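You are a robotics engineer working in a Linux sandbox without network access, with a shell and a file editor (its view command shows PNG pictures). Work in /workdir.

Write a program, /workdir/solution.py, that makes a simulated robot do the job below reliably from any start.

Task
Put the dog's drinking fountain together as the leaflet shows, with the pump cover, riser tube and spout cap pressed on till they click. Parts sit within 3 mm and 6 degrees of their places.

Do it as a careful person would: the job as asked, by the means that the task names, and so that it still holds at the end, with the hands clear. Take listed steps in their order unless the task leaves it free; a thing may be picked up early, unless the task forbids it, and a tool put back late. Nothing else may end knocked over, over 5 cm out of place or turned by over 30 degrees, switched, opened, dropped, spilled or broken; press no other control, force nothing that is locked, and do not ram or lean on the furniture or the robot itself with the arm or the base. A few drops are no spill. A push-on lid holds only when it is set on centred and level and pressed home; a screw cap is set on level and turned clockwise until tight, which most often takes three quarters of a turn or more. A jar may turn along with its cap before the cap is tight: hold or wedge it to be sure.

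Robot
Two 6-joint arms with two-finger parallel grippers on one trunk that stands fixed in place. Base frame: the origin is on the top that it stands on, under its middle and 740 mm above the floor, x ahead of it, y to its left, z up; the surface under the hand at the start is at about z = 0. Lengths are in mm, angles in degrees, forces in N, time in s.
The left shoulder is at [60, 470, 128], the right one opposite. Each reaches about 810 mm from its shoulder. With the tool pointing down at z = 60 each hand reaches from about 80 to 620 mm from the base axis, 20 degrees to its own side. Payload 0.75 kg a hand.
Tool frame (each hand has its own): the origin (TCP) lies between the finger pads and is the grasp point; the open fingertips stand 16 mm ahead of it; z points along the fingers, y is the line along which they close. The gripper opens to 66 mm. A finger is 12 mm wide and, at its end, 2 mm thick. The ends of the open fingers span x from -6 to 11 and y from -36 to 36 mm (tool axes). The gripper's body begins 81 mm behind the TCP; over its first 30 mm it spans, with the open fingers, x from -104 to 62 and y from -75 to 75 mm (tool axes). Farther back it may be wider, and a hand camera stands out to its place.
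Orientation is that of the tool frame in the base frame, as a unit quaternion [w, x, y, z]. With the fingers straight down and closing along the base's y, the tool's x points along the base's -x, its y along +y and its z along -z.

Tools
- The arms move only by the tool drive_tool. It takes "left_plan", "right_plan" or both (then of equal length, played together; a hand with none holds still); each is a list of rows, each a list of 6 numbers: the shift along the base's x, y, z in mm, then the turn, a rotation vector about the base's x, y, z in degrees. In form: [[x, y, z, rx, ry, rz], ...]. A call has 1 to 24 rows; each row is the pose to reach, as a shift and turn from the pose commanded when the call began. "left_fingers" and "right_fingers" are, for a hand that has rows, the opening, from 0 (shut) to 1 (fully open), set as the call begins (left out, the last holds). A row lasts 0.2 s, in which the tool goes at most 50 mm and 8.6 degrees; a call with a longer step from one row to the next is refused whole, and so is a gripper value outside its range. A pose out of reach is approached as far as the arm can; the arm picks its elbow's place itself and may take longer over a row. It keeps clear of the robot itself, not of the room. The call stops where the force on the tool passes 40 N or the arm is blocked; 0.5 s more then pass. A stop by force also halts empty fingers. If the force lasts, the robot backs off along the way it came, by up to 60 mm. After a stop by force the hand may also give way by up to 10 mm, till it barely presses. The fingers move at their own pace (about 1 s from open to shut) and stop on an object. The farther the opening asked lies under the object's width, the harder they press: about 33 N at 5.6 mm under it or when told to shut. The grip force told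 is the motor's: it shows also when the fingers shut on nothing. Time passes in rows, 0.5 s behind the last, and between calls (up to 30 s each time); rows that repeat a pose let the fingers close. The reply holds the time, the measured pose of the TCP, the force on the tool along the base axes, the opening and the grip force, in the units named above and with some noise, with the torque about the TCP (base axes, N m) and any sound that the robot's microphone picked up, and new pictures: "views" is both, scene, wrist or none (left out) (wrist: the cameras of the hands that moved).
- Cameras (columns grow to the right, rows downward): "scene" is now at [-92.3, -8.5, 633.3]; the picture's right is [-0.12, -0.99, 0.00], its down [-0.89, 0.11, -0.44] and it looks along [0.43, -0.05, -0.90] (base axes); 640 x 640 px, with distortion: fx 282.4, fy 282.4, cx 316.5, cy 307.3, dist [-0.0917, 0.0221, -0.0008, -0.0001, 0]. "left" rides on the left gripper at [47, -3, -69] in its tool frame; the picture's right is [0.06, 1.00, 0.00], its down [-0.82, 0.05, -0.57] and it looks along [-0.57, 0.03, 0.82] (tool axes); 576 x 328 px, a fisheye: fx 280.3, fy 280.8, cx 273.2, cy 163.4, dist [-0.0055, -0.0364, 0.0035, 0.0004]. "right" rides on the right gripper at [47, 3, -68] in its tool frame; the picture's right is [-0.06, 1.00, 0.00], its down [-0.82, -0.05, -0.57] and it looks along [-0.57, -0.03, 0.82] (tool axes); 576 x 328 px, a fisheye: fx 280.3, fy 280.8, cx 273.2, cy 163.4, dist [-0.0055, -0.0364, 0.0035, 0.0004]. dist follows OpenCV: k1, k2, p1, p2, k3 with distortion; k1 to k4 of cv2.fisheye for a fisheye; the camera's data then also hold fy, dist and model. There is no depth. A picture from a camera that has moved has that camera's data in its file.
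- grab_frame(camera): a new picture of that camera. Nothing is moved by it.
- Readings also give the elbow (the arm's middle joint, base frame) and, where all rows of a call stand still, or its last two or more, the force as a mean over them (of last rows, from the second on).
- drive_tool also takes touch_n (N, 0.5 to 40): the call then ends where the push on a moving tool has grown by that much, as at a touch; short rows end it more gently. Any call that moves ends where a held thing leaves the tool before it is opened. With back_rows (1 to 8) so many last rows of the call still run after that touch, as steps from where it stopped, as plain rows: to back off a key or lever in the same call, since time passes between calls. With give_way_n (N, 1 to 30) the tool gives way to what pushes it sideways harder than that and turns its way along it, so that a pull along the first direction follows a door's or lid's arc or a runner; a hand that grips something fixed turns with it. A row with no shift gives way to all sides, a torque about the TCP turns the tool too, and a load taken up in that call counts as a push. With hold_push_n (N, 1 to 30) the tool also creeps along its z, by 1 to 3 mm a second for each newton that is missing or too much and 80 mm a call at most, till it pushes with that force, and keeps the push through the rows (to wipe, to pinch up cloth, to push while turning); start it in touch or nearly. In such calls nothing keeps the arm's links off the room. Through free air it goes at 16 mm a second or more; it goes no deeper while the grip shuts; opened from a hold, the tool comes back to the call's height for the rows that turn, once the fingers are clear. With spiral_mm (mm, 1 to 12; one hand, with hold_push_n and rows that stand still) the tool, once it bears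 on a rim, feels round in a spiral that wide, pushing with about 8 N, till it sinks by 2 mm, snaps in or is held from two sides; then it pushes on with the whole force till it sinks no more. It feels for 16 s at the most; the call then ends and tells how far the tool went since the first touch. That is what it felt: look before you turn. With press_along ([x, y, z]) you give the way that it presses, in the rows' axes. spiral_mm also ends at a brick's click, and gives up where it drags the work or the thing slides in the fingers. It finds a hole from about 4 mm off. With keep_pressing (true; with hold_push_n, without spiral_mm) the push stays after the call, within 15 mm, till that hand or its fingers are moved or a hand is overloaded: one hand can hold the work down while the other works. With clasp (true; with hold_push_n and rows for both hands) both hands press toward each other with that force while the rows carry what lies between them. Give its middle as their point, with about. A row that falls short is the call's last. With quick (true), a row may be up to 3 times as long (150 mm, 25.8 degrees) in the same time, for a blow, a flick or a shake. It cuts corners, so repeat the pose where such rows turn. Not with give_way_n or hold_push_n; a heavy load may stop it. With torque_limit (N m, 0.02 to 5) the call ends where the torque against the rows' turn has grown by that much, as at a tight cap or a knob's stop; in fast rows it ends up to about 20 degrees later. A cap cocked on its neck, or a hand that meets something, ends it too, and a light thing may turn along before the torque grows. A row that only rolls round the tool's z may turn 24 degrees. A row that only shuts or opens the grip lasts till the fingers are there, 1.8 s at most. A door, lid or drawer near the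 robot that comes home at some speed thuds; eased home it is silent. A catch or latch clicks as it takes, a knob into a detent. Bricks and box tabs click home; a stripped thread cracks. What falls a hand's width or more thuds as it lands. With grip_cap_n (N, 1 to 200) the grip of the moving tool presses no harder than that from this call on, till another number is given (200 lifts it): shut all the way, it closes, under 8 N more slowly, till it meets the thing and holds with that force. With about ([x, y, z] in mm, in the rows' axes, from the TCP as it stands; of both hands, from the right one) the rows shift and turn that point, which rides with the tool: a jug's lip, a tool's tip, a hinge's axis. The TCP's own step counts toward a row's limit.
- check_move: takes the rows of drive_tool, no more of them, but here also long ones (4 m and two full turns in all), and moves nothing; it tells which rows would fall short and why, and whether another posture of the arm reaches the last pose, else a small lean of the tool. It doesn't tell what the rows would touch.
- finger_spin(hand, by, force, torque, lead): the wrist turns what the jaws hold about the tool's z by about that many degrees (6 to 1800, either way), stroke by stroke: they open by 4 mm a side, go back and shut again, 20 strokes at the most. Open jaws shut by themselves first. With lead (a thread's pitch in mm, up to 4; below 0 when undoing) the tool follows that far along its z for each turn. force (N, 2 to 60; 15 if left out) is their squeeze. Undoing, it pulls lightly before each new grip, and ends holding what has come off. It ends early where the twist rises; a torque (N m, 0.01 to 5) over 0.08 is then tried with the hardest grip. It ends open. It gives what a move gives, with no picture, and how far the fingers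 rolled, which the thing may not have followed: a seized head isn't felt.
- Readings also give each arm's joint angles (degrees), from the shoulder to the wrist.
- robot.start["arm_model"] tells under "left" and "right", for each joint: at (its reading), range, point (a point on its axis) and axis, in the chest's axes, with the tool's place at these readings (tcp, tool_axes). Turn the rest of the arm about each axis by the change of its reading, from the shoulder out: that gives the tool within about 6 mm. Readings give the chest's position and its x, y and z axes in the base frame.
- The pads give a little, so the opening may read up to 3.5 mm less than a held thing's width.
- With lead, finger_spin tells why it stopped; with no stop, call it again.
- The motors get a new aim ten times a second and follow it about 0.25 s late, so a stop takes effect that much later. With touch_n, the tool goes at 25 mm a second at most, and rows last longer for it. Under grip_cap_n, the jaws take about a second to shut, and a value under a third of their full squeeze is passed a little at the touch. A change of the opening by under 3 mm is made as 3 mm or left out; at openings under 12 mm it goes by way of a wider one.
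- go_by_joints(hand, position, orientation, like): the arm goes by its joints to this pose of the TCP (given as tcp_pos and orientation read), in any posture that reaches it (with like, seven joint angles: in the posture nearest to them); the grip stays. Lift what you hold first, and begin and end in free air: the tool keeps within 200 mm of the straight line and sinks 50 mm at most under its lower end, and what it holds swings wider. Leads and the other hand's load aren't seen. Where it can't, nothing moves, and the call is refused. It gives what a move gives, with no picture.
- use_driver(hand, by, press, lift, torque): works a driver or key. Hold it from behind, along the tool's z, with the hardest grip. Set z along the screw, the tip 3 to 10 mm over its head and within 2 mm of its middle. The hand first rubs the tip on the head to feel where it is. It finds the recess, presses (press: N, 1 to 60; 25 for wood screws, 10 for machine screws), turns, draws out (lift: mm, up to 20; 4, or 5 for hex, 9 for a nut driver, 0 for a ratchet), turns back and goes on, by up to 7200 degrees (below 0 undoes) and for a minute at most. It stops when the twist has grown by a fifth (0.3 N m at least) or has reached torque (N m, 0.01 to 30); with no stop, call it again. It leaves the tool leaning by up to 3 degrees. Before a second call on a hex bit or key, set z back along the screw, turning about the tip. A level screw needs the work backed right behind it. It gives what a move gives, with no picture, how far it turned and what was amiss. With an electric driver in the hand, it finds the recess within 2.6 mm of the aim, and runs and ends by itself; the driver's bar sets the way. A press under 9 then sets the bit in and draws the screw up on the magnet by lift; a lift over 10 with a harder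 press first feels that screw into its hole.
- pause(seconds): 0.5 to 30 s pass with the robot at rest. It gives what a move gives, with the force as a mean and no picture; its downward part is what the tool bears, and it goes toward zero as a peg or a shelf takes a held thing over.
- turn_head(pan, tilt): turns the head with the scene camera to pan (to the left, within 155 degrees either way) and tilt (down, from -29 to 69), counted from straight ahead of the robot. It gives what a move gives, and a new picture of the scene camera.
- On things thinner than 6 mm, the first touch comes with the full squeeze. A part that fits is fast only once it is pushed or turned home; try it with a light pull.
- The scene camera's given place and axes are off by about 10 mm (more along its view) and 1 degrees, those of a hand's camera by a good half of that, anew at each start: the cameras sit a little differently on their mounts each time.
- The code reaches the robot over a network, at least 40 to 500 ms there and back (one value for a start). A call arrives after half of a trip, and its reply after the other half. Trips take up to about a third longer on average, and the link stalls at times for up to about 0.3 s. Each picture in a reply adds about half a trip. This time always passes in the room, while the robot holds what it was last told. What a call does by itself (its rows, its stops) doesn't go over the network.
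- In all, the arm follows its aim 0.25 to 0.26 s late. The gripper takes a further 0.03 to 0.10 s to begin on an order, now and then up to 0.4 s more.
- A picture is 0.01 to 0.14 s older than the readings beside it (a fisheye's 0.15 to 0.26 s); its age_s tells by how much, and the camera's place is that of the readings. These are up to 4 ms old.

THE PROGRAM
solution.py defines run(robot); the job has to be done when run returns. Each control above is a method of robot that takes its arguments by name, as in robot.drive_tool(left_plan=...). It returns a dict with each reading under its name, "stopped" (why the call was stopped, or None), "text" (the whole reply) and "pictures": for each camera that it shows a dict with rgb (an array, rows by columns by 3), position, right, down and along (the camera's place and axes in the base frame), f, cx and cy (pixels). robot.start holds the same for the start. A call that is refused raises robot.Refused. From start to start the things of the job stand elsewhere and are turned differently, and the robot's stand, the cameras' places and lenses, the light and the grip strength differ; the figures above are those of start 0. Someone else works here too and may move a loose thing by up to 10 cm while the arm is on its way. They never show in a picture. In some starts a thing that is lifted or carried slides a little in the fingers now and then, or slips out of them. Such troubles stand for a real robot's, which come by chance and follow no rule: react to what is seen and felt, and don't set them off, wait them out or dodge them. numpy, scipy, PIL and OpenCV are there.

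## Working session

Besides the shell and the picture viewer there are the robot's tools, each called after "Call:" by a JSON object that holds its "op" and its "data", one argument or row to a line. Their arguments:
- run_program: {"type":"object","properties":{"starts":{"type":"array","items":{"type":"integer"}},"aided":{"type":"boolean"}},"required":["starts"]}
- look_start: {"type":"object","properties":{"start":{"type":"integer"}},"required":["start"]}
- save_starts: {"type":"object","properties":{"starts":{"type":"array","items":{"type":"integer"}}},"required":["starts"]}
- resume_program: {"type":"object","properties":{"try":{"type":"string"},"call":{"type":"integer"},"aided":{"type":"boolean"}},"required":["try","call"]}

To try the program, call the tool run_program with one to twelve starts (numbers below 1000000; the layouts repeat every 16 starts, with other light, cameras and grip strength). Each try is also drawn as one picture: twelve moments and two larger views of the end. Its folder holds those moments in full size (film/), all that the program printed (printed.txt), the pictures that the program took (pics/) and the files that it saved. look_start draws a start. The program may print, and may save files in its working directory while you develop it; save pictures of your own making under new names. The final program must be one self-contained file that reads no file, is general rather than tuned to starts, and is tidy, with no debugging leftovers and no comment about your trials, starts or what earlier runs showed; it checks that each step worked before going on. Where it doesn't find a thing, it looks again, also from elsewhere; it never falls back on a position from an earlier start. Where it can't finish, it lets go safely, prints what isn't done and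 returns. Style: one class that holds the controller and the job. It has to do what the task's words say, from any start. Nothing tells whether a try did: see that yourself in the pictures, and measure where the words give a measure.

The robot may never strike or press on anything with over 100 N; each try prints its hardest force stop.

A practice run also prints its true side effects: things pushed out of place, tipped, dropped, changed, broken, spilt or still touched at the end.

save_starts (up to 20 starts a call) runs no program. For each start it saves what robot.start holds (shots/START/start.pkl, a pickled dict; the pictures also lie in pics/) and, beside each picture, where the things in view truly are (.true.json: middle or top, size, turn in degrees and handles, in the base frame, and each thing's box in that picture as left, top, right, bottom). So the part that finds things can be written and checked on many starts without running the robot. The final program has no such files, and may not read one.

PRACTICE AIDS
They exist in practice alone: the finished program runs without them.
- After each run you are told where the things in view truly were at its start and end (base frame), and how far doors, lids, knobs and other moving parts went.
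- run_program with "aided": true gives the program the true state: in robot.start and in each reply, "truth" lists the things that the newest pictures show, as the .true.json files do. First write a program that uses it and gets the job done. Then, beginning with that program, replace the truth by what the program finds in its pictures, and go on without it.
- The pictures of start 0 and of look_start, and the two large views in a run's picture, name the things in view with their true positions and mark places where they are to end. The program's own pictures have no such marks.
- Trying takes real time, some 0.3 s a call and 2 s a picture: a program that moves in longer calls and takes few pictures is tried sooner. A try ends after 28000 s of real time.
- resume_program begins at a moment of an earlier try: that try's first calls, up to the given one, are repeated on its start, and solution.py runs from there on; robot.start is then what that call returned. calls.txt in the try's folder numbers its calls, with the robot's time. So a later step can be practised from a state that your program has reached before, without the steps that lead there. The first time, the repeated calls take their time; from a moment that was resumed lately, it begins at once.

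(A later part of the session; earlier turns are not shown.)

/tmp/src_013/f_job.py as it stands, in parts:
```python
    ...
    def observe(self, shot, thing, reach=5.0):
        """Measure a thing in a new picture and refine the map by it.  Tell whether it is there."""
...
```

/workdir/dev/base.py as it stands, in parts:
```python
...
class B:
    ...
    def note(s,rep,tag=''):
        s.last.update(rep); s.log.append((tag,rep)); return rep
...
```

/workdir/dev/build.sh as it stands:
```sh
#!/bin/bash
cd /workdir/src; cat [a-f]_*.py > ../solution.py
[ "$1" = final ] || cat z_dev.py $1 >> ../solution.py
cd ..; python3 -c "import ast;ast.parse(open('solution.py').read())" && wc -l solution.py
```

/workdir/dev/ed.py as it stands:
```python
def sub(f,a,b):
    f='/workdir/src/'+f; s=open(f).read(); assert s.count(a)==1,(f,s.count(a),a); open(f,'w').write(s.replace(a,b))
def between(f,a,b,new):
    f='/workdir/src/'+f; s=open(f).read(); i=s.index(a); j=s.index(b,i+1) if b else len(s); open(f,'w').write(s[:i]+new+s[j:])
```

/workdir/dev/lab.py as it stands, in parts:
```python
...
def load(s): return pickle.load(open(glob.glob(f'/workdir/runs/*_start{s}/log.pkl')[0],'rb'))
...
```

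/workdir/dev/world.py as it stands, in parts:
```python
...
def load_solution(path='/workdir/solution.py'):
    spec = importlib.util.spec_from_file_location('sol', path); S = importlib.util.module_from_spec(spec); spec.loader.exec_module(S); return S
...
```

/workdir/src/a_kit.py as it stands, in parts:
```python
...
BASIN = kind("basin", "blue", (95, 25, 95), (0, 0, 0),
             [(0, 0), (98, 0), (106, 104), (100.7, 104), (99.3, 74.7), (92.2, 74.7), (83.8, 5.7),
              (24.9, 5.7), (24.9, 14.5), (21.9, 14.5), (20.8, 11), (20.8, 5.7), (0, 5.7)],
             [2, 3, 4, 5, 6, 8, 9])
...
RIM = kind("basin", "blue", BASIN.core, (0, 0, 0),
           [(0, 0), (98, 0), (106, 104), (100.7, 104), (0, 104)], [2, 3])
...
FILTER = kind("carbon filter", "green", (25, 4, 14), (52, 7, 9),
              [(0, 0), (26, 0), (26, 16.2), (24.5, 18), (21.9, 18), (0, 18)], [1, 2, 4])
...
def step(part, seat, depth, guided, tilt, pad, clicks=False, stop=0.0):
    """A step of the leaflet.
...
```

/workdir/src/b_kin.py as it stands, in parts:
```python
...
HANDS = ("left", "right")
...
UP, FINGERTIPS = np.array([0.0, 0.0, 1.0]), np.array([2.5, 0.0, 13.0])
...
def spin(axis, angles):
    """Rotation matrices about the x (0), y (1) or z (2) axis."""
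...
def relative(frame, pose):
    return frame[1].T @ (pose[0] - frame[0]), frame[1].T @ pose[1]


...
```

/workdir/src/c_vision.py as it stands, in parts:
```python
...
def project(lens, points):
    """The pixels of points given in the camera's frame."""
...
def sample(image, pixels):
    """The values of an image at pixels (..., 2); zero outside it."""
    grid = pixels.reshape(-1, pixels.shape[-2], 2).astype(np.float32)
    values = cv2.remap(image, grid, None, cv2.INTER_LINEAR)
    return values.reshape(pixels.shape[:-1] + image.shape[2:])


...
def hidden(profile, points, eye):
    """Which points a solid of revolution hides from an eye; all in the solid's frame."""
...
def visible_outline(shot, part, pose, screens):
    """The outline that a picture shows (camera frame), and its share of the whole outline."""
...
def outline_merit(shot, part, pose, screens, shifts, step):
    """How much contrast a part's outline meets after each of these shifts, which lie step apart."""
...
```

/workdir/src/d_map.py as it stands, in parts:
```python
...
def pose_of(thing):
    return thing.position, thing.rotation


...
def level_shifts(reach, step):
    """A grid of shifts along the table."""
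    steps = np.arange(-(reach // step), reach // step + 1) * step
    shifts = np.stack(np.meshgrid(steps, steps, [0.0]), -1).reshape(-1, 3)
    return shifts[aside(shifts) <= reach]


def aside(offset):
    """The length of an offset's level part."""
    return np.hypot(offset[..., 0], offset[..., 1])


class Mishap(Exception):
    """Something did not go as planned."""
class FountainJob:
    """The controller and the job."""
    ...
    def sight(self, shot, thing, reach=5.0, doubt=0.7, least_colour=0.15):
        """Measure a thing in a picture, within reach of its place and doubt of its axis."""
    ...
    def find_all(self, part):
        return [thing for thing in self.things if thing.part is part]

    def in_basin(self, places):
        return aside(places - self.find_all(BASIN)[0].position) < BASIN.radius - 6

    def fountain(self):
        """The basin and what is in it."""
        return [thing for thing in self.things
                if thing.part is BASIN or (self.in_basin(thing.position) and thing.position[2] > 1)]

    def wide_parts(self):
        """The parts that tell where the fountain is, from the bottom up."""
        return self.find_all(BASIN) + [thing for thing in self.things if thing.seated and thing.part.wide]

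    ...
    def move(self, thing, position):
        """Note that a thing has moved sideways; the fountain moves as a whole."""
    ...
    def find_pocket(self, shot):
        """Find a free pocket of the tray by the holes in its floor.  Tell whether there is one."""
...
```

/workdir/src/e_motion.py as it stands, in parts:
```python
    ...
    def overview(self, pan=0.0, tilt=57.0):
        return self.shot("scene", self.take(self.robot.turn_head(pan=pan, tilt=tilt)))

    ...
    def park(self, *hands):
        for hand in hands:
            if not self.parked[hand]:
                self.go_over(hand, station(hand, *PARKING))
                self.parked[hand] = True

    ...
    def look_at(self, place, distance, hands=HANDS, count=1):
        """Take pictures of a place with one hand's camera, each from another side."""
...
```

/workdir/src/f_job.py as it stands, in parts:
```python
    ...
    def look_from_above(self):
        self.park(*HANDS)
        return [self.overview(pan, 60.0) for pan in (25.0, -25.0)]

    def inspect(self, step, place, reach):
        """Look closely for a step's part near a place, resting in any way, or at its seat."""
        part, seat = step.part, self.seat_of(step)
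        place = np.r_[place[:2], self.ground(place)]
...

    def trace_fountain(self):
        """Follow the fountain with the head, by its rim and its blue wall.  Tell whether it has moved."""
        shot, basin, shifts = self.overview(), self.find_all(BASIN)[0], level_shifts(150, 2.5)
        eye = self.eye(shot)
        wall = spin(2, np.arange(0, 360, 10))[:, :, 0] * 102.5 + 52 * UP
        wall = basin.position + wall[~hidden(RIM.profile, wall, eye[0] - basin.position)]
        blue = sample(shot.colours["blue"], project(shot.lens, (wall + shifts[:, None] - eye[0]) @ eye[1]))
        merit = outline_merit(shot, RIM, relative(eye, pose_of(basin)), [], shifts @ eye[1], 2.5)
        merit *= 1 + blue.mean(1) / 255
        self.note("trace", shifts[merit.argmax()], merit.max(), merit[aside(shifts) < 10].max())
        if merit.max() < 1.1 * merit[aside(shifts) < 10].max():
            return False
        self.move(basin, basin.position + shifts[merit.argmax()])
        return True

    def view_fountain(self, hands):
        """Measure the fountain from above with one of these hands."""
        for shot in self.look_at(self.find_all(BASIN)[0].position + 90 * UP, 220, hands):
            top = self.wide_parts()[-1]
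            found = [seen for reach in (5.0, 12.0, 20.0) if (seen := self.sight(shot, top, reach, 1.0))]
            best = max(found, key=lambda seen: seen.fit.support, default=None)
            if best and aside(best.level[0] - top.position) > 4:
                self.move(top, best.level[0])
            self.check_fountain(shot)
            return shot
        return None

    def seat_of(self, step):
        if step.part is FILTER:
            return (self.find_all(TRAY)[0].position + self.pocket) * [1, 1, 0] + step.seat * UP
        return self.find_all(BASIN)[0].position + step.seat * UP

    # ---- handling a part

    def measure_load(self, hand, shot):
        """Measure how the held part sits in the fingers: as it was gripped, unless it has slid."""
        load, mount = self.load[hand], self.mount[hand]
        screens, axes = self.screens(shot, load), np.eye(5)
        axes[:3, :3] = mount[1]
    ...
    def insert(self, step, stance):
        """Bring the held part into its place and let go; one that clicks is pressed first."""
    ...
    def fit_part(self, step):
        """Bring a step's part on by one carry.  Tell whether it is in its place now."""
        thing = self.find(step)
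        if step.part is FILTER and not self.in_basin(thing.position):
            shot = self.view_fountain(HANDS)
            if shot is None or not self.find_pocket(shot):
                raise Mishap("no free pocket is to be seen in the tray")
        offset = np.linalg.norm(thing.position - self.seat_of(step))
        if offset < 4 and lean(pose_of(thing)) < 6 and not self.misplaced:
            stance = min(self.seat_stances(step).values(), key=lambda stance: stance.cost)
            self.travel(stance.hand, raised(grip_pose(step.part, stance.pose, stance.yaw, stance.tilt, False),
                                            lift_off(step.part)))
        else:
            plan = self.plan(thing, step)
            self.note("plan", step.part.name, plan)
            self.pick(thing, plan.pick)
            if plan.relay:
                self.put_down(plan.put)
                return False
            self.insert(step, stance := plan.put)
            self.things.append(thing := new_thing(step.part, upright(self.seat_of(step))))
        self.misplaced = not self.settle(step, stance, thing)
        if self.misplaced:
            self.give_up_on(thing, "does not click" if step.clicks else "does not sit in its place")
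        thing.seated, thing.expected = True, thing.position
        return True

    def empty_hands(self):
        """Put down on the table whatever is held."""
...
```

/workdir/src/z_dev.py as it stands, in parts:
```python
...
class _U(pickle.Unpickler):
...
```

```bash
cd /workdir; cat dev/ed.py; cat dev/play.py; cat dev/world.py
```

```text
def sub(f,a,b):
    f='/workdir/src/'+f; s=open(f).read(); assert s.count(a)==1,(f,s.count(a),a); open(f,'w').write(s.replace(a,b))
def between(f,a,b,new):
    f='/workdir/src/'+f; s=open(f).read(); i=s.index(a); j=s.index(b,i+1) if b else len(s); open(f,'w').write(s[:i]+new+s[j:])
"""play.py LAYOUT SEED [trouble ...]: run solution.py in the offline world.
troubles: move:part:dist[:pitch[:height]]  slip:part:phase:pitch  slide:part:mm:deg  basin:part:dist  hard:part:N"""
import sys, os, time; os.environ['OMP_NUM_THREADS'] = os.environ['OPENBLAS_NUM_THREADS'] = '1'; sys.path.insert(0, '/workdir/dev')
tag = '_'.join(sys.argv[1:]).replace(':', '-'); d = f'/tmp/play/{tag}'; os.makedirs(d, exist_ok=True); os.chdir(d); open('mylog.txt', 'w')
from world import *
cv2.setNumThreads(1)
S = load_solution(os.environ.get('SOL', '/workdir/solution.py')); todo = [t.split(':') for t in sys.argv[3:]]; P = lambda n: getattr(S, n.upper())
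def trouble(w, h):
    a = w.arm[h]; T = w.tool(h); b = w.get(S.BASIN)[0]
    for t in list(todo):
        k, part, v = t[0], P(t[1]), t[2:]; mine = [u for u in w.get(part) if not u.engaged]; held = a.held is not None and a.held.part is part
        if k == 'hard': todo.remove(t); w.get(part)[0].need = float(v[0])
        if k == 'move' and w.n > 30 and not a.held and a.op < 66.5 and mine and w.seat(mine[0])[1] is not None:
            u = min(mine, key=lambda u: S.aside(u.pos - T[0]))
            if S.aside(u.pos - T[0]) < 40 and T[0][2] < (float(v[2]) if len(v) > 2 else 130): todo.remove(t); w.shove(u, float(v[0]), int(v[1]) if len(v) > 1 else None)
        if k == 'basin' and held and a.held.pos[2] > 100: todo.remove(t); w.shove(b, float(v[0]))
        if k == 'slide' and held and a.held.pos[2] > 90:
            todo.remove(t); pad = np.array([2.5, 0, 8]); R = S.spin(1, float(v[1])); a.rel = (pad + R @ (a.rel[0] - pad) + [0, 0, float(v[0])], R @ a.rel[1]); w.say(f'SLIDE {part.name}')
        if k == 'slip' and held:
            off = S.aside(a.held.pos - b.pos)
            if {'lift': a.held.pos[2] > 15, 'high': a.held.pos[2] > 100, 'in': off < 55 + 5 * (part is S.FILTER) and a.held.pos[2] > 100, 'seat': off < 3 and not a.held.engaged}[v[0]]:
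                todo.remove(t); w.slip(h, int(v[1]) if len(v) > 1 else None, 10 * (v[0] != 'seat'))
w = World(S, int(sys.argv[1]), int(sys.argv[2]), trouble); t0 = time.time()
import io, contextlib; out = io.StringIO()
with contextlib.redirect_stdout(out):
    try: S.run(w)
    except SystemExit as e: print(e)
print(f'{tag}: calls {w.n} wall {time.time() - t0:.0f} unfitted {w.verdict()} unused {todo}'); print('  ' + ' | '.join(w.events)[:900]); print('  ' + out.getvalue().strip().replace('\n', ' | ')[-700:])
"""A rough offline stand-in for the simulator: ray-cast pictures, quasi-static contact, scripted troubles."""
import sys, os, pickle, glob, numpy as np, cv2, importlib.util
from types import SimpleNamespace as NS
from scipy.spatial.transform import Rotation
def load_solution(path='/workdir/solution.py'):
    spec = importlib.util.spec_from_file_location('sol', path); S = importlib.util.module_from_spec(spec); spec.loader.exec_module(S); return S
TRUE = ('fountain basin', 'fountain pump', 'pump impeller', 'pump cover', 'foam sleeve', 'riser tube', 'filter tray', 'carbon filter', 'steel lid', 'spout cap')
RGB = dict(blue=(70, 120, 185), black=(38, 38, 42), red=(200, 30, 28), grey=(125, 127, 132), yellow=(225, 205, 85), white=(252, 252, 255), green=(45, 135, 75), orange=(235, 115, 25))
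def layout(n):
    L = pickle.load(open(glob.glob(f'/workdir/runs/*_start{16 + n % 16}/log.pkl')[0], 'rb')); T = {}
    for t, r in L:
        for x in r.get('truth') or []: T[(x['name'], round(x['centre'][0]), round(x['centre'][1]))] = x
    return L[0][1], list(T.values())
def rays(lens, shape):
    v, u = np.mgrid[:shape[0], :shape[1]]; x, y = (u - lens['cx']) / lens['f'], (v - lens['cy']) / lens['fy']; k = lens['dist']
    if lens['model'] == 'fisheye':
        r = np.hypot(x, y) + 1e-9; a = r.copy()
        for _ in range(12): a2 = a * a; a = r / (1 + a2 * (k[0] + a2 * (k[1] + a2 * (k[2] + a2 * k[3]))))
        return np.dstack([np.sin(a) * x / r, np.sin(a) * y / r, np.cos(a)])
    p = cv2.undistortPointsIter(np.dstack([x, y]).reshape(-1, 1, 2), np.eye(3), np.array(k), None, None, (1, 30, 0)).reshape(shape[0], shape[1], 2)
    p = np.dstack([p, np.ones(shape[:2])]); return p / np.linalg.norm(p, axis=2, keepdims=True)
class World:
    class Refused(Exception): pass
    def __init__(s, S, n, seed=0, trouble=None):
        s.S, s.rng, s.trouble, s.n, s.t, s.events, s.seen_events = S, np.random.default_rng(seed), trouble, 0, 0.0, [], set()
        st, T = layout(n); s.parts = dict(zip(TRUE, (S.BASIN, S.PUMP, S.IMPELLER, S.COVER, S.FOAM, S.RISER, S.TRAY, S.FILTER, S.LID, S.CAP)))
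        s.things = [NS(name=x['name'], part=s.parts[x['name']], pos=np.array([*x['centre'][:2], 0.]), R=S.spin(2, x['yaw']), engaged=False, clicked=False, need=s.rng.uniform(8, 26)) for x in T if x['name'] in s.parts]
        l = [x for x in T if x['name'] == 'leaflet'][0]; s.leaf = (np.array([*l['centre'][:2], 0]) + S.spin(2, l['yaw'] + 90) @ [-96, 0, 0], S.spin(2, l['yaw'] + 90))
        s.lens = {c: {k: v for k, v in p.items() if k != 'rgb'} for c, p in st['pictures'].items()}; s.rays = {c: rays(s.lens[c], st['pictures'][c]['rgb'].shape) for c in s.lens}
        s.arm = {}
        for h in S.HANDS:
            w, x, y, z = st[h + '_orientation']; pose = np.array(st[h + '_tcp_pos'], float), Rotation.from_quat([x, y, z, w]).as_matrix(); m = S.relative(pose, S.given_pose(s.lens[h]))
            s.arm[h] = NS(q=S.joints_for(h, pose), cmd=pose, op=66., want=66., err=S.ARM_SPREAD * s.rng.normal(0, .5, 20), given=m, held=None, rel=None, F=0.,
                          mount=S.compose(m, (s.rng.normal(0, 1, 3) * [2.5, 2.5, 6], S.turn(s.rng.normal(0, .4, 3)))))
        s.head_err = (s.rng.normal(0, 1, 3) * [5, 5, 10], S.turn(s.rng.normal(0, .6, 3))); s.head = S.given_pose(s.lens['scene']); s.heard = []
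        s.wood = (cv2.GaussianBlur(s.rng.normal(0, 1, (1500, 1500)).astype(np.float32), (0, 0), sigmaX=1.5, sigmaY=25) * .35 + 1)
        s.start = s.reply(['left', 'right', 'scene'])
    def get(s, part): return [t for t in s.things if t.part is part]
    def say(s, text, once=None):
        if once is None or (once, s.n // 6) not in s.seen_events: s.events.append(f'[{s.n}] {text}'); s.S._say('   WORLD', text) if hasattr(s.S, '_say') else print(s.events[-1])
        s.seen_events.add((once, s.n // 6))
    def tool(s, h): return s.S.true_tool_pose(h, s.arm[h].q, s.arm[h].err)
    # ---- pictures
    def render(s, cam, eye):
        S = s.S; D = s.rays[cam] @ eye[1].T; o = eye[0]; shape = D.shape; D = D.reshape(-1, 3)
        t = np.where(D[:, 2] < -1e-3, -o[2] / np.minimum(D[:, 2], -1e-3), 1e5); P = o + t[:, None] * D
        col = np.array([125, 100, 73.]) * s.wood[(P[:, 0] + 500).clip(0, 1499).astype(int), (P[:, 1] + 750).clip(0, 1499).astype(int)][:, None]
        col[(np.abs(P[:, 0] - 340) > 420) | (np.abs(P[:, 1]) > 700)] = (90, 92, 96)
        ol, Dl = (o - s.leaf[0]) @ s.leaf[1], D @ s.leaf[1]; a = np.radians(S.LEAFLET_LEAN); nl = np.array([np.cos(a), 0, -np.sin(a)]); tl = -(ol @ nl) / (Dl @ nl + 1e-9); Pl = ol + tl[:, None] * Dl
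        hit = (tl > 0) & (tl < t) & (np.abs(Pl[:, 1]) < 210) & (Pl[:, 2] > 0) & (Pl[:, 2] < 265); t[hit] = tl[hit]; col[hit] = (215, 215, 215)
        L = S.unit(np.array([.4, .3, .85]))
        pole = NS(part=NS(profile=np.array([(0, 0), (50, 0), (50, 55), (28, 55), (28, 500), (0, 500.)]), radius=50, height=500, colour='black'), pos=np.zeros(3), R=np.eye(3))
        for th in s.things + [pole]:
            part = th.part; c = th.pos + th.R[:, 2] * part.height / 2 - o; rad = np.hypot(part.radius, part.height / 2); along = D @ c
            idx = np.flatnonzero((c @ c - along ** 2 < rad ** 2) & (along > -rad))
            if not len(idx): continue
            p, d = (o - th.pos) @ th.R, D[idx] @ th.R; dz_ = np.where(np.abs(d[:, 2]) < 1e-6, 1e-6, d[:, 2]); best = t[idx].copy(); seg = np.full(len(idx), -1)
            prof = part.profile; delta = np.roll(prof, -1, 0) - prof
            for k, ((r0, z0), (dr, dz)) in enumerate(zip(prof, delta)):
                if r0 == 0 and dr == 0: continue
                t0, t1 = (z0 - p[2]) / dz_, dz / dz_; x0, y0, x1, y1 = p[0] + t0 * d[:, 0], p[1] + t0 * d[:, 1], t1 * d[:, 0], t1 * d[:, 1]
                A, B, C = x1 * x1 + y1 * y1 - dr * dr, x0 * x1 + y0 * y1 - r0 * dr, x0 * x0 + y0 * y0 - r0 * r0; A = np.where(np.abs(A) < 1e-12, 1e-12, A); Q = B * B - A * C; rt = np.sqrt(np.maximum(Q, 0))
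                for sh in ((-B + rt) / A, (-B - rt) / A):
                    tt = t0 + sh * t1; ok = (Q > 0) & (sh >= 0) & (sh <= 1) & (tt > 5) & (tt < best); best[ok] = tt[ok]; seg[ok] = k
            m = seg >= 0
            if not m.any(): continue
            X = p + best[m, None] * d[m]; rr = np.hypot(X[:, 0], X[:, 1]) + 1e-9; nn = S.unit(delta[seg[m]]); N = np.c_[X[:, 0] / rr * nn[:, 1], X[:, 1] / rr * nn[:, 1], -nn[:, 0]] @ th.R.T
            shade = (.62 + .26 * np.maximum(N @ L, 0) + .12 * np.abs((N * D[idx[m]]).sum(1))) * (1 - .08 * ((seg[m] + 2) % 3))
            if part is S.TRAY:
                H = np.vstack([S.POCKET_HOLES + [55, 0, 0], S.POCKET_HOLES - [55, 0, 0]]); pd = np.hypot(np.abs(X[:, 0]) - 55, X[:, 1]); inp = (pd < 28) & (N[:, 2] > .9)
                Xf = X[inp] + d[m][inp] * ((3.2 - X[inp, 2]) / d[m][inp, 2])[:, None]
                shade[inp] *= np.where(np.linalg.norm(Xf[:, None, :2] - H[:, :2], axis=2).min(1) < 2, .3, .9) if inp.any() else 1
                best[np.flatnonzero(m)[inp]] += 7
            t[idx[m]] = best[m]; col[idx[m]] = np.array(RGB[part.colour], float) * shade[:, None]
            if part is S.IMPELLER: col[idx[m][X[:, 2] < 17.9]] = 55 * shade[X[:, 2] < 17.9, None]
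        im = col.reshape(shape).clip(0, 255).astype(np.uint8)
        if cam != 'scene':
            a = s.arm[cam]
            for side in (1, -1):
                c = ((S.FINGER + [0, a.op / 2, 0]) * [1, side, 1] - a.mount[0]) @ a.mount[1]; flat = c[:, :2] / np.maximum(c[:, 2:], 5); hull = cv2.convexHull(flat.astype(np.float32))[:, 0]
                ring = np.vstack([np.linspace(u, v, 24) for u, v in zip(hull, np.roll(hull, -1, 0))])
                cv2.fillPoly(im, [(S.project(s.lens[cam], np.c_[ring, np.ones(len(ring))]) * 16).round().astype(int)], (22, 22, 24), cv2.LINE_AA, 4)
        return (cv2.GaussianBlur(im.astype(np.float32), (0, 0), .8) + s.rng.normal(0, 2, shape)).clip(0, 255).astype(np.uint8)
    def reply(s, cams=(), stopped=None, **extra):
        S = s.S; r = dict(stopped=stopped, text='', time_s=s.t, **extra)
        if s.heard: r['heard'] = ', '.join(s.heard); s.heard = []
        for h, a in s.arm.items():
            p, R = S.tool_pose(h, a.q); x, y, z, w = Rotation.from_matrix(R).as_quat()
            r.update({h + '_tcp_pos': list(p.round(1)), h + '_orientation': [w, x, y, z], h + '_opening': round(a.op, 1), h + '_force': [0, 0, round(a.F + s.rng.uniform(0, 4), 1)]})
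        r['pictures'] = {}
        for c in cams:
            given = s.head if c == 'scene' else S.compose(S.tool_pose(c, s.arm[c].q), s.arm[c].given); true = S.compose(s.head, s.head_err) if c == 'scene' else S.compose(s.tool(c), s.arm[c].mount)
            r['pictures'][c] = dict(s.lens[c], position=given[0], right=given[1][:, 0], down=given[1][:, 1], along=given[1][:, 2], rgb=s.render(c, true))
        r['truth'] = [dict(name=t.name, centre=list(t.pos + t.R[:, 2] * t.part.height / 2), tilt=S.lean((0, t.R)), yaw=0, foot_top_z=[s.lowest(t), 0]) for t in s.things]
        return r
    def lowest(s, t): return t.pos[2] + (t.part.profile @ [-np.hypot(*t.R[:2, 2]), t.R[2, 2]]).min()
    def turn_head(s, pan, tilt):
        s.n += 1; s.t += 1.5; S = s.S; R = S.spin(2, pan) @ S.spin(1, tilt) @ np.array([[0, 0, 1], [-1, 0, 0], [0, -1, 0.]]); s.head = np.array([-82., 0, 642]), R
        return s.reply(['scene'])
    # ---- mechanics
    def seat(s, t):
        S = s.S; b = s.get(S.BASIN)[0].pos; i = [k for k, st in enumerate(S.STEPS) if st.part is t.part][0]; st = S.STEPS[i]
        if not all(any(u.engaged for u in s.get(o.part)) for o in S.STEPS[:i]): return st, None
        if t.part is S.FILTER:
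            tray = s.get(S.TRAY)[0]; c = [tray.pos * [1, 1, 0] + k * 55 * tray.R[:, 0] * [1, 1, 0] + st.seat * S.UP for k in (1, -1)]
            c = [p for p in c if not any(u.engaged and u is not t and S.aside(u.pos - p) < 20 for u in s.get(S.FILTER))]
            return st, min(c, key=lambda p: S.aside(p - t.pos))
        return st, b + st.seat * S.UP
    def top_at(s, P, skip):
        S = s.S; top = np.zeros(len(P)); who = np.full(len(P), -1)
        for i, u in enumerate(s.things):
            if u is skip or S.lean((0, u.R)) % 180 > 5: continue
            r = S.aside(P - u.pos); near = r < u.part.radius
            if near.any():
                a, b = u.part.profile * [1, u.R[2, 2]], np.roll(u.part.profile, -1, 0) * [1, u.R[2, 2]]; sh = (r[near, None] - a[:, 0]) / (b[:, 0] - a[:, 0] + 1e-9)
                z = np.where((sh >= 0) & (sh <= 1), a[:, 1] + sh * (b[:, 1] - a[:, 1]), -1e3).max(1) + u.pos[2]; k = np.flatnonzero(near)[z > top[near]]; top[k] = z[z > top[near]]; who[k] = i
        return top, who
    def rim(s, t):
        S = s.S; ring = S.spin(2, np.arange(0, 360, 20))[:, :, 0]
        return np.vstack([ring * r + z * S.UP for r, z in t.part.profile]) @ t.R.T + t.pos
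    def penetration(s, t):
        """How far a thing lies below where it could rest."""
        S = s.S; st, seat = s.seat(t)
        if seat is not None and S.lean((0, t.R)) < 8:
            room = {"foam sleeve": 4, "filter tray": 3, "steel lid": 3, "pump": 2.5, "carbon filter": 2.5}.get(t.part.name, 2.0); off, up = S.aside(t.pos - seat), t.pos[2] - seat[2]
            if up > st.depth + 1: t.engaged = False
            elif off < room: t.engaged = True
            if t.engaged: return -up + (1.8 if st.clicks and not t.clicked else 0)
            if off < 12: return st.depth - 1 - up
        P = s.rim(t); return (s.top_at(P, t)[0] - P[:, 2]).max()
    def drop(s, t, topple=None):
        S = s.S; pitch = S.lean((0, t.R)); pen = s.penetration(t)
        if t.engaged: t.pos = s.seat(t)[1] + np.r_[s.rng.normal(0, .4, 2), 1.8 if s.seat(t)[0].clicks and not t.clicked else 0]; t.R = S.spin(2, S.heading_of(t.R[:, 0])); return
        if pen < -12: s.say(f'{t.name} falls {-pen:.0f}')
        head = S.heading_of(t.R[:, 2]); place = (t.pos + t.R[:, 2] * t.part.waist) * [1, 1, 0]; pitch = 0 if pitch < 35 else 180 if pitch > 150 else 90
        if topple is not None: pitch, head = topple, s.rng.uniform(0, 360)
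        if pitch == 90 and t.part is S.IMPELLER: pitch = 74
        if pitch == 90 and t.part is S.FILTER and topple is None and s.rng.random() < .2: pitch = 180
        yaw = S.heading_of(t.R[:, 0]); t.pos, t.R = S.resting(t.part, place, pitch, head if pitch else yaw); P = s.rim(t); t.pos[2] += (s.top_at(P, t)[0] - P[:, 2]).max()
    def inside(s, t, P, grow=0.):
        Q = (P - t.pos) @ t.R; r = np.hypot(Q[:, 0], Q[:, 1]); k = np.flatnonzero((r < t.part.radius) & (Q[:, 2] > 0) & (Q[:, 2] < t.part.height))
        return [cv2.pointPolygonTest(t.part.profile.astype(np.float32), (r[i], Q[i, 2]), True) for i in k]
    def contact(s, h):
        S = s.S; a = s.arm[h]; T = s.tool(h); pen, who = -1e3, None
        if a.held: a.held.pos, a.held.R = S.compose(T, a.rel); pen, who = s.penetration(a.held), a.held
        P = np.array([(x, k * (a.op / 2 + y), 16) for x in (-2, 7) for y in (.3, 2.5) for k in (1, -1)]) @ T[1].T + T[0]; top, w = s.top_at(P, a.held); d = top - P[:, 2]; d[d > 14] = -1
        if d.max() > pen: pen, who = d.max(), s.things[w[d.argmax()]] if w[d.argmax()] >= 0 else None
        return pen, who
    def row(s, h, pose):
        S = s.S; a = s.arm[h]; qc = S.joints_for(h, pose); note = None
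        if not S.within_range(qc + 0) and not ((qc > S.JOINT_RANGE[0] - [4, 4, 20, 4, 4, 4]) & (qc < S.JOINT_RANGE[1] + 4)).all(): s.say(f'{h} out of reach {qc.round()}'); return 'reach'
        before = s.tool(h)[0]; J = (S.true_tool_pose(h, a.q + .01 * np.eye(6), a.err)[0] - before).T * 100; C = (np.degrees(J) / 1000 / S.STIFFNESS).T
        free = np.clip(a.q, qc - S.PLAY, qc + S.PLAY); fp = lambda q: S.true_tool_pose(h, q, a.err)[0]; who = None
        if a.F > 3:
            f = np.linalg.solve(J @ C, before - fp(free)); f += np.linalg.solve(J @ C, before - fp(free + C @ f))
        if a.F > 3 and f[2] > 3 and np.hypot(*f[:2]) < .7 * f[2] and s.contact(h)[0] > -.3: a.q = free + C @ f; a.F = f[2] + 2; who = s.contact(h)[1]
        else:
            old, a.F = a.q, 0.; count = int(min(np.linalg.norm(fp(free) - before), 30) / 4) + 1 if s.contact(h)[0] > -30 else 1
            for share in np.arange(1, count + 1) / count:
                q = old + share * (free - old); a.q = q + C[:, 2] * a.F; pen, hit = s.contact(h)
                if pen > 20: s.say(f'COLLISION of held {hit and hit.name} by {pen:.0f}', 'held'); a.q = old; s.contact(h); return 'force'
                a.F = max(0., a.F + pen / (J[2] @ C[:, 2])); a.q = q + C[:, 2] * a.F; who = hit if a.F else None
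            s.contact(h); a.F += 4 * (a.F > 0)
        if who and who.engaged and s.seat(who)[0].clicks and not who.clicked and a.F > who.need:
            who.clicked = True; s.heard.append('snap'); who.pos = who.pos - [0, 0, 1.8]; a.q = a.q - np.linalg.pinv(J) @ [0, 0, 1.8]; s.contact(h)
        if a.F > 40: return 'force'
        T = s.tool(h); P = np.vstack([S.body_points(), S.finger_points(a.op)]) @ T[1].T + T[0]
        for t in s.things:
            d = s.inside(t, P) if t is not a.held and np.linalg.norm(t.pos - T[0]) < 330 else []
            if d and max(d) > 1.5: s.say(f'COLLISION {h} with {t.name} by {max(d):.1f}', t.name)
        if P[:, 2].min() < -2: s.say('COLLISION table', 'table')
        if (S.aside(P) < 29).any(): s.say('COLLISION pole', 'pole')
    def fingers(s, h):
        S = s.S; a = s.arm[h]; T = s.tool(h)
        if a.held:
            if a.want > a.held.part.width: t, a.held = a.held, None; s.drop(t); a.op = a.want
            return
        if a.want < a.op:
            ys = np.arange(-a.op / 2, a.op / 2, 1.)
            for t in sorted(s.things, key=lambda t: -t.pos[2]):
                P = np.array([(2.5, y, z) for y in ys for z in (9, 13)]) @ T[1].T + T[0]; hit = np.array([bool(d) and d[0] > -1 for d in (s.inside(t, p[None]) for p in P)]) if np.linalg.norm(t.pos - T[0]) < 90 else np.zeros(1, bool)
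                if hit.any() and t.part is not S.BASIN and a.want < (w := np.ptp(np.repeat(ys, 2)[hit]) + 1):
                    a.held = t; rel = S.relative(T, (t.pos, t.R)); axis = S.unit(rel[1][:, 2] * [1, 0, 1]); mid = rel[0] + rel[1][:, 2] * t.part.waist
                    R = S.turn(S.unit(np.cross(rel[1][:, 2], axis)) * S.angle_between(rel[1][:, 2], axis)) @ rel[1]; a.rel = (mid * [1, 0, 1] - R[:, 2] * t.part.waist, R)
                    a.op = max(a.want, t.part.width - 1.3) if t.part is not S.FOAM else a.want
                    if abs(w - t.part.width) > 6: a.op = w; s.say(f'odd grip on {t.name} {w:.0f}')
                    return
        a.op = a.want
    def slip(s, h, topple=None, scatter=0):
        a = s.arm[h]; t, a.held = a.held, None; t.pos = t.pos + np.r_[s.rng.normal(0, scatter, 2), 0]; s.drop(t, topple); a.op = a.want; s.say(f'SLIP {t.name} -> {t.pos.round()} lean {s.S.lean((0, t.R)):.0f}')
    def shove(s, t, dist, topple=None):
        S = s.S
        for _ in range(500):
            d = S.spin(2, s.rng.uniform(0, 360))[:, 0] * dist; p = t.pos + d; mates = [u for u in s.things if t.part is S.BASIN and u.engaged]
            if S.aside(p) > 70 + t.part.radius and 60 < p[0] and ((p - s.leaf[0]) @ s.leaf[1])[0] < -t.part.radius - 5 and all(S.aside(p - u.pos) > u.part.radius + t.part.radius + 8 for u in s.things if u is not t and all(u is not m for m in mates) and u.pos[2] < 50):
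                for u in mates + [t]: u.pos = u.pos + d
                if topple: s.drop(t, topple)
                s.say(f'SHOVE {t.name} by {d.round()} lean {S.lean((0, t.R)):.0f}'); return
            dist *= .995
    def drive_tool(s, views=None, **k):
        S = s.S; s.n += 1; s.t += .8; stop, extra = None, {}; hands = [h for h in S.HANDS if h + '_plan' in k]
        if s.n > 4000: raise SystemExit('too many calls')
        for h in hands:
            a = s.arm[h]; rows = np.array(k[h + '_plan']); steps = np.diff(np.vstack([np.zeros(6), rows]), axis=0); Rs = np.concatenate([np.eye(3)[None], S.turn(rows[:, 3:])])
            if len(rows) > 24 or not np.isfinite(rows).all() or np.linalg.norm(steps[:, :3], axis=1).max() > 50 or np.linalg.norm(S.turn_between(Rs[:-1].copy()[0], Rs[1:]), axis=1)[0] > 8.6 or not 0 <= k.get(h + '_fingers', 0) <= 1: s.say('REFUSED'); raise s.Refused('bad rows')
            if h + '_fingers' in k: a.want = 66 * k[h + '_fingers']; s.fingers(h)
            start = a.cmd
            for r in rows:
                s.t += .2; a.cmd = start[0] + r[:3], S.turn(r[3:]) @ start[1]; why = s.row(h, a.cmd)
                if s.trouble: s.trouble(s, h)
                if why:
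                    a.cmd = S.tool_pose(h, a.q); a.F = 0
                    if why == 'reach': extra['out of reach'] = True
                    else: stop = why
                    break
        return s.reply(hands if views == 'wrist' else (), stop, **extra)
    def verdict(s):
        S = s.S; bad = []
        for t in s.things:
            if t.part is not S.BASIN and not (t.engaged and (t.clicked or not s.seat(t)[0].clicks) and all(a.held is not t for a in s.arm.values())): bad.append(t.name)
        return bad
```

```bash
cd /workdir/dev; cat > /tmp/e1.py <<'EOF'
import sys; sys.path.insert(0,'/workdir/dev')
from ed import *
between('f_job.py','    def trace_fountain(self):','    def seat_of(self, step):','''    def trace_fountain(self):
        """Where the head sees the basin, by its rim and its blue wall."""
        self.park(*HANDS)
        shot, basin, shifts = self.overview(), self.find_all(BASIN)[0], level_shifts(150, 2.5)
        eye = self.eye(shot)
        wall = spin(2, np.arange(0, 360, 10))[:, :, 0] * 102.5 + 52 * UP
        wall = basin.position + wall[~hidden(RIM.profile, wall, eye[0] - basin.position)]
        blue = sample(shot.colours["blue"], project(shot.lens, (wall + shifts[:, None] - eye[0]) @ eye[1]))
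        merit = outline_merit(shot, RIM, relative(eye, pose_of(basin)), [], shifts @ eye[1], 2.5)
        merit *= 1 + blue.mean(1) / 255
        self.note("trace", shifts[merit.argmax()], merit.max(), merit[aside(shifts) < 10].max())
        return basin.position + shifts[merit.argmax()]

    def view_fountain(self):
        """Measure the fountain from above with an empty hand.  Give the picture, if it shows the fountain."""
        hands, top = [hand for hand in HANDS if not self.load[hand]], self.wide_parts()[-1]
        for shot in self.look_at(top.position * [1, 1, 0] + 90 * UP, 220, hands):
            found = [seen for reach in (5.0, 12.0, 20.0) if (seen := self.sight(shot, top, reach, 1.0))]
            best = max(found, key=lambda seen: seen.fit.support, default=None)
            if best and aside(best.level[0] - top.position) > 4:
                self.move(top, best.level[0])
            if sum(self.observe(shot, thing) for thing in self.wide_parts()):
                return shot
        return None

    def locate_fountain(self):
        """A hand's picture of the fountain, which is followed with the head if it has been moved."""
        basin = self.find_all(BASIN)[0]
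        known, shot = basin.position, self.view_fountain()
        if shot is None:
            self.move(basin, self.trace_fountain())
            shot = self.view_fountain()
        if shot is None:
            self.move(basin, known)
            raise Mishap("the basin is nowhere to be seen")
        return shot

''')
sub('f_job.py','''        if step.part is FILTER and not self.in_basin(thing.position):
            shot = self.view_fountain(HANDS)
            if shot is None or not self.find_pocket(shot):
                raise Mishap("no free pocket is to be seen in the tray")
''','''        if step.part is FILTER and not self.in_basin(thing.position):
            if not self.find_pocket(self.locate_fountain()):
                raise Mishap("no free pocket is to be seen in the tray")
''')
sub('f_job.py','''        self.park(*HANDS)
        moved = self.trace_fountain()
        self.empty_hands()
        for hands in [("left",), ("right",)] if moved else [HANDS]:
            self.view_fountain(hands)
''','''        self.locate_fountain()
        self.empty_hands()
''')
EOF
python3 /tmp/e1.py; ./build.sh; cd /workdir; printf '%s\n' "0 0" "6 1 move:impeller:90:180" "3 1 basin:pump:70" "1 0" | xargs -P2 -L1 python3 dev/play.py
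```

```text
1902 solution.py
0_0: calls 520 wall 44 unfitted [] unused []
  
  The fountain is put together.
6_1_move-impeller-90-180: calls 710 wall 70 unfitted [] unused []
  [71] SHOVE pump impeller by [-26. -86.   0.] lean 180
  Trouble with the impeller: the impeller is not where it was. | The fountain is put together.
3_1_basin-pump-70: calls 222 wall 41 unfitted ['fountain pump', 'pump impeller', 'foam sleeve', 'filter tray', 'carbon filter', 'carbon filter', 'steel lid', 'pump cover', 'riser tube', 'spout cap'] unused []
  [51] SHOVE fountain basin by [-66. -21.   0.] lean 0
  en. | Trouble with the pump: the basin is nowhere to be seen. | Trouble with the pump: the basin is nowhere to be seen. | Trouble with the pump: the basin is nowhere to be seen. | Trouble with the pump: the basin is nowhere to be seen. | Trouble with the pump: the basin is nowhere to be seen. | Trouble with the pump: the basin is nowhere to be seen. | Trouble with the pump: the basin is nowhere to be seen. | Trouble with the pump: the basin is nowhere to be seen. | Trouble with the pump: the basin is nowhere to be seen. | Giving up: the pump could not be fitted. | Not fitted: pump, impeller, pump cover, foam sleeve, riser tube, filter tray, carbon filter, carbon filter, steel lid, spout cap.
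1_0: calls 684 wall 55 unfitted [] unused []
  
  Trouble with the impeller: the impeller has slid in the fingers. | The fountain is put together.
```

```bash
cd /tmp/play; head -40 3_1_basin-pump-70/mylog.txt; echo; grep -n -B12 -A12 "slid in" 1_0/mylog.txt | head -60
```

```text
[30] state 30 pump
[30] plan pump right tilts 5.0 5.0 yaws 80 55 cost 1.08 
[47] grip [ 0.3 -0.2  0.6] 38.7
[50]    WORLD SHOVE fountain basin by [-66. -21.   0.] lean 0
[53] observe basin UNSEEN
[53] MISHAP the basin is not where it was
[61] observe basin UNSEEN
[64] trace [-117.5   17.5    0. ] 5.72 2.87
[67] observe basin UNSEEN
[67] MISHAP the basin is nowhere to be seen
[72] observe basin UNSEEN
[75] trace [-117.5   17.5    0. ] 5.74 2.86
[78] observe basin UNSEEN
[78] MISHAP the basin is nowhere to be seen
[83] observe basin UNSEEN
[86] trace [-117.5   17.5    0. ] 5.7 2.84
[89] observe basin UNSEEN
[89] MISHAP the basin is nowhere to be seen
[94] observe basin UNSEEN
[97] trace [-117.5   17.5    0. ] 5.69 2.82
[100] observe basin UNSEEN
[100] MISHAP the basin is nowhere to be seen
[105] observe basin UNSEEN
[108] trace [-117.5   17.5    0. ] 5.7 2.81
[111] observe basin UNSEEN
[111] MISHAP the basin is nowhere to be seen
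[116] observe basin UNSEEN
[119] trace [-117.5   17.5    0. ] 5.7 2.87
[122] observe basin UNSEEN
[122] MISHAP the basin is nowhere to be seen
[127] observe basin UNSEEN
[130] trace [-117.5   17.5    0. ] 5.75 2.85
[133] observe basin UNSEEN
[133] MISHAP the basin is nowhere to be seen
[138] observe basin UNSEEN
[141] trace [-117.5   17.5    0. ] 5.74 2.89
[144] observe basin UNSEEN
[144] MISHAP the basin is nowhere to be seen
[149] observe basin UNSEEN
[153] trace [-117.5   17.5    0. ] 5.68 2.87

7-[101] down [ 0.1  0.1 -0.3] true [ 0.   0.1 -0.1  0.2] Fz 5.5
8-[101] rests [ 0.1  0.1 -0.3] true [ 0.   0.1 -0.1  0.2] Fz 5.5
9-[105] placed pump [ 0.1 -0.3 -0.2] lean 0.23 sup 0.65 col 1.0 true [ 0.  -0.3  0.   0. ]
10-[105] state 105 impeller
11-[105] plan impeller right tilts -5.0 -5.0 yaws 175 55 cost 8.71 
12-[106] route gap 23.54 corners 3 [array([333.3, -43.8, 230. ]), array([ 443.2, -152.8,  203.4]), array([480.6, -49.9,  78.1])]
13-[112] observe impeller 0.81 [ 0.7 -0.7  4.9]
14-[118] observe impeller 0.81 [ 1.1 -0.6  3.4]
15-[122] grip [-0.4  0.4  0.7] 21.7
16-[124] route gap 20.92 corners 3 [array([479.3, -51.4,  80.3]), array([ 442.9, -127.3,  180.7]), array([334.8, -40.9, 194. ])]
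17-[131] load sup 0.7 chi 7.47  [0.6 0.2 0.5] [-0.3  0. ]
18-[134] load sup 0.84 chi 7.64 SLID [ 2.6 -0.1  4.8] [-10.2   0.2]
19:[134] MISHAP the impeller has slid in the fingers
20-[144] load sup 0.86 chi 9.55 SLID [ 3.2 -0.   5.6] [-11.3   0.2]
21-[149] load sup 0.93 chi 9.82 SLID [3.2 0.  5.7] [-11.5   0.2]
22-[158] observe impeller 0.95 [-0.5  0.1  5.6]
23-[158] plan impeller right tilts 0.0 0.0 yaws 30 55 cost 0.0 
24-[163] observe impeller 0.79 [-2.3 -1.1  4.4]
25-[169] observe impeller 0.79 [-2.1 -0.8  2.7]
26-[173] grip [ 0.1 -0.3  0.6] 21.7
27-[187] aimed [-0.4  0.3 21.3] true [-0.8  0.2 21.6  0.4] Fz 0.0 true-est [-0.4 -0.1  0.3]
28-[192] down [-0.2  0.1  0.7] true [-0.6  0.   1.1  0.4] Fz 0.6
29-[192] rests [-0.2  0.1  0.7] true [-0.6  0.   1.1  0.4] Fz 0.6
30-[196] placed impeller [-1.4 -0.7  6.6] lean 2.57 sup 0.79 col 1.0 true [-0.5  0.4  0.   0. ]
31-[206] tips [-0.1 -0.   0.5] 3.7
```

```bash
cd /workdir; cat > /tmp/dbg1.py <<'EOF'
import sys, os, pickle; sys.path.insert(0,'/workdir/dev'); os.chdir('/tmp')
from world import *
S=load_solution()
st,calls=pickle.load(open('/tmp/play/3_1_basin-pump-70/log.pkl','rb'))
job=S.FountainJob.__new__(S.FountainJob); job.__dict__.update(S._U(open('/tmp/play/3_1_basin-pump-70/state_30.pkl','rb')).load())
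r=[c[2] for c in calls[:66] if c[0]=='turn_head'][-1]
shot=job.shot('scene',r); eye=job.eye(shot); im=shot.rgb.copy()
b=job.find_all(S.BASIN)[0]
for sh,col in (((-66,-21,0),(0,255,0)),((-117.5,17.5,0),(255,0,0))):
    p,_,_=S.visible_outline(shot,S.RIM,S.relative(eye,(b.position+sh,b.rotation)),[])
    for u in S.project(shot.lens,p): cv2.circle(im,tuple(u.round().astype(int)),1,col,-1)
im=np.hstack([im,np.dstack([shot.colours['blue']]*3)])
cv2.imwrite('/tmp/dbg1.png',im[...,::-1]); print(job.errors['scene'][14:], [(s.camera,s.thing.part.name) for s in job.sightings if s.camera=='scene'])
EOF
python3 /tmp/dbg1.py
```

```text
[-5.6  2.2 -4.8  0.2  0.4 -1. ] [('scene', 'basin'), ('scene', 'filter tray'), ('scene', 'steel lid'), ('scene', 'spout cap'), ('scene', 'impeller'), ('scene', 'foam sleeve'), ('scene', 'carbon filter'), ('scene', 'carbon filter'), ('scene', 'riser tube'), ('scene', 'pump cover'), ('scene', 'pump')]
```

View /tmp/dbg1.png

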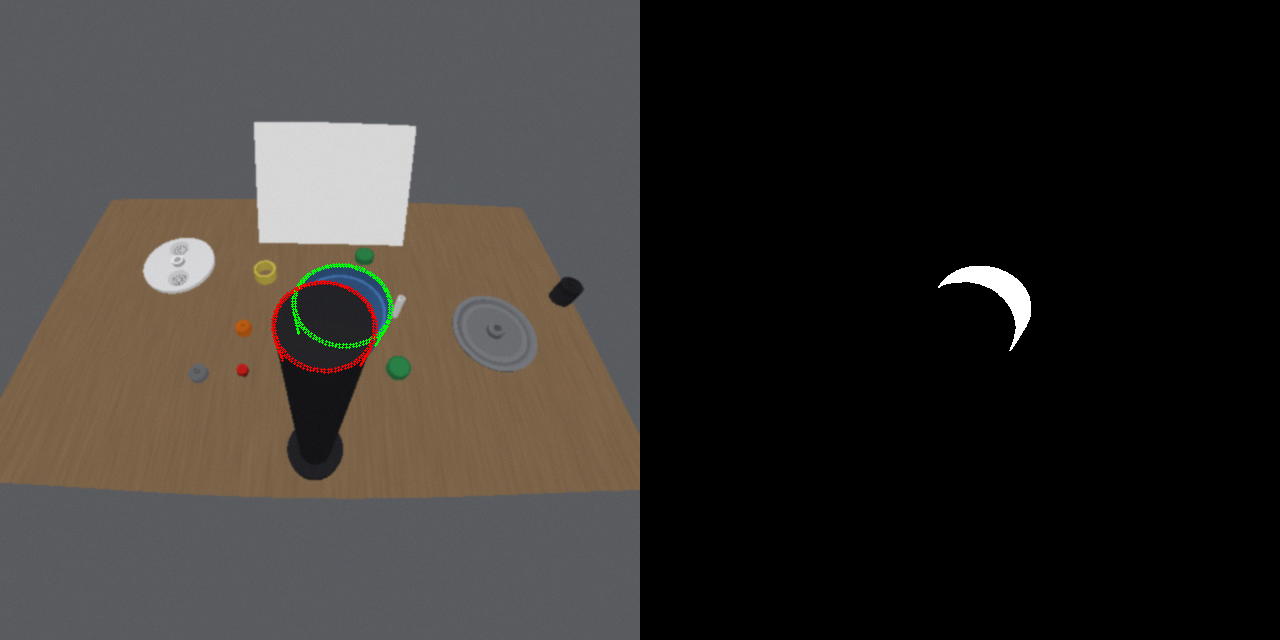

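```bash
cd /workdir; sed -i 's/for th in s.things + \[pole\]:/for th in s.things + [pole] * (cam != "scene"):/' dev/world.py; printf '%s\n' "3 1 basin:pump:70" "5 1 basin:tray:90" "7 1 basin:lid:60" "9 1 basin:cap:80" | xargs -P2 -L1 python3 dev/play.py; python3 - <<'EOF'
import pickle,cv2
st,calls=pickle.load(open('/workdir/runs/013_start3/log.pkl','rb'))
r=[c[2] for c in calls if c[0]=='turn_head'][0]
cv2.imwrite('/tmp/head.png',r['pictures']['scene']['rgb'][...,::-1]); print(r['pictures']['scene']['position'])
EOF
```

```text
3_1_basin-pump-70: calls 533 wall 41 unfitted [] unused []
  [50] SHOVE fountain basin by [-66. -21.   0.] lean 0
  Trouble with the pump: the basin is not where it was. | The fountain is put together.
5_1_basin-tray-90: calls 687 wall 56 unfitted [] unused []
  [306] SHOVE fountain basin by [-16.  89.   0.] lean 0
  Trouble with the filter tray: the filter tray does not go in. | The fountain is put together.
9_1_basin-cap-80: calls 681 wall 54 unfitted [] unused []
  [552] SHOVE fountain basin by [-15.  79.   0.] lean 0 | [554] COLLISION left with fountain basin by 2.8 | [554] COLLISION left with filter tray by 5.4 | [558] COLLISION left with fountain basin by 5.8 | [558] COLLISION left with filter tray by 1.7 | [561] COLLISION left with steel lid by 2.3 | [564] COLLISION left with fountain basin by 6.0 | [564] COLLISION left with filter tray by 1.8 | [564] COLLISION left with steel lid by 1.6 | [571] COLLISION left with fountain basin by 3.5 | [571] COLLISION left with filter tray by 2.1
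  Trouble with the spout cap: the hand does not get down to the spout cap. | The fountain is put together.
7_1_basin-lid-60: calls 1276 wall 118 unfitted ['steel lid', 'spout cap'] unused []
  [480] SHOVE fountain basin by [57. 18.  0.] lean 0
   click. | Trouble with the spout cap: the spout cap is not where it was. | Trouble with the spout cap: the spout cap does not click. | Trouble with the spout cap: the spout cap does not click. | Trouble with the spout cap: the spout cap does not click. | Trouble with the spout cap: the spout cap is not where it was. | Trouble with the spout cap: the spout cap is not where it was. | Trouble with the spout cap: the spout cap is not where it was. | Trouble with the spout cap: the spout cap does not click. | Trouble with the spout cap: the spout cap does not click. | Trouble with the spout cap: the spout cap does not click. | Giving up: the spout cap could not be fitted. | Not fitted: spout cap.
[-8.190e+01  1.000e-01  6.424e+02]
```

View /tmp/head.png

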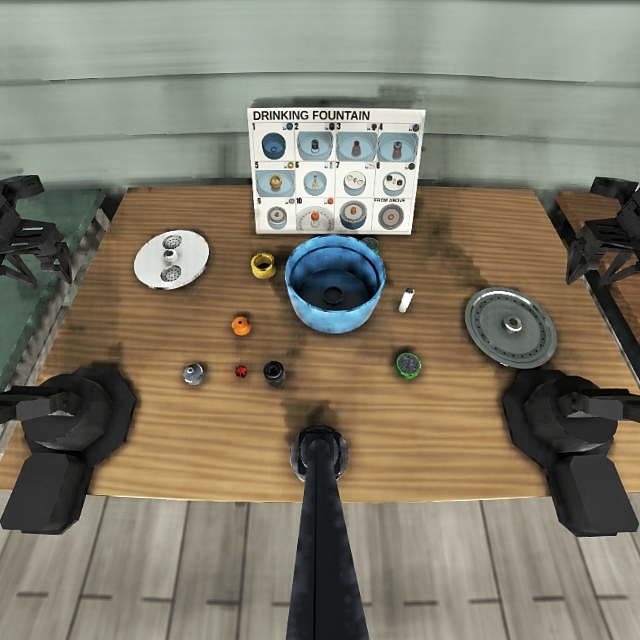

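```bash
cd /workdir; cat > /tmp/x14.py <<'EOF'

_press = FountainJob.press
FountainJob.press = lambda self, hand, point, clicks: None if self.load[hand] else _press(self, hand, point, clicks)
EOF
dev/build.sh /tmp/x14.py; python3 dev/play.py 8 0; grep -E "tips|press" /tmp/play/8_0/mylog.txt | head -20
```

```text
1905 solution.py
8_0: calls 660 wall 49 unfitted [] unused []
  
  The fountain is put together.
[155] tips [-0.1 -0.1  0.4] 2.1
[244] tips [-0.6  0.1  0.7] 2.9
[245] press 8.0 [-0.2 -0.1 -1.6] [-0.1  0.1  0. ] [0, 0, 3.9]
[246] press 12.0 [-0.2 -0.1 -2.9] [-0.3  0.2  0. ] [0, 0, np.float64(6.0)]
[247] press 16.0 [-0.2 -0.1 -2.9] [-0.3  0.2  0. ] [0, 0, np.float64(12.1)]
[248] press 20.0 [-0.3 -0.1 -2.9] [-0.4  0.3  0. ] [0, 0, np.float64(16.7)]
[249] press 24.0 [-0.3 -0.1 -2.9] [-0.5  0.3  0. ] [0, 0, np.float64(18.9)]
[250] press 28.0 [-0.4 -0.3 -4.7] [-0.6  0.5 -0. ] [0, 0, np.float64(21.5)]
[383] tips [0.  0.3 0.1] 1.6
[384] press 8.0 [ 0.   0.  -1.4] [-0.1  0.1  0. ] [0, 0, 1.2]
[385] press 12.0 [-0.3 -0.3 -2.3] [-0.3  0.2  0. ] [0, 0, np.float64(9.4)]
[386] press 16.0 [-0.3 -0.3 -2.3] [-0.4  0.3  0. ] [0, 0, np.float64(11.9)]
[387] press 20.0 [-0.4 -0.3 -2.2] [-0.6  0.4  0. ] [0, 0, np.float64(15.8)]
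[388] press 24.0 [-0.4 -0.4 -2.3] [-0.8  0.5  0. ] [0, 0, np.float64(21.4)]
[389] press 28.0 [-0.4 -0.4 -2.2] [-0.9  0.6  0. ] [0, 0, np.float64(22.3)]
[390] press 32.0 [-0.5 -0.6 -4. ] [-1.3  0.8  0. ] [0, 0, np.float64(26.0)]
[648] tips [-0.5  0.5 -2.1] 6.9
[649] press 8.0 [ 0.1  0.3 -0. ] [ 0. -0.  0.] [0, 0, np.float64(5.8)]
[650] press 12.0 [ 0.1  0.3 -0. ] [ 0.1 -0.1  0. ] [0, 0, np.float64(9.6)]
[651] press 16.0 [0.1 0.4 0. ] [ 0.2 -0.2  0. ] [0, 0, np.float64(14.2)]
```

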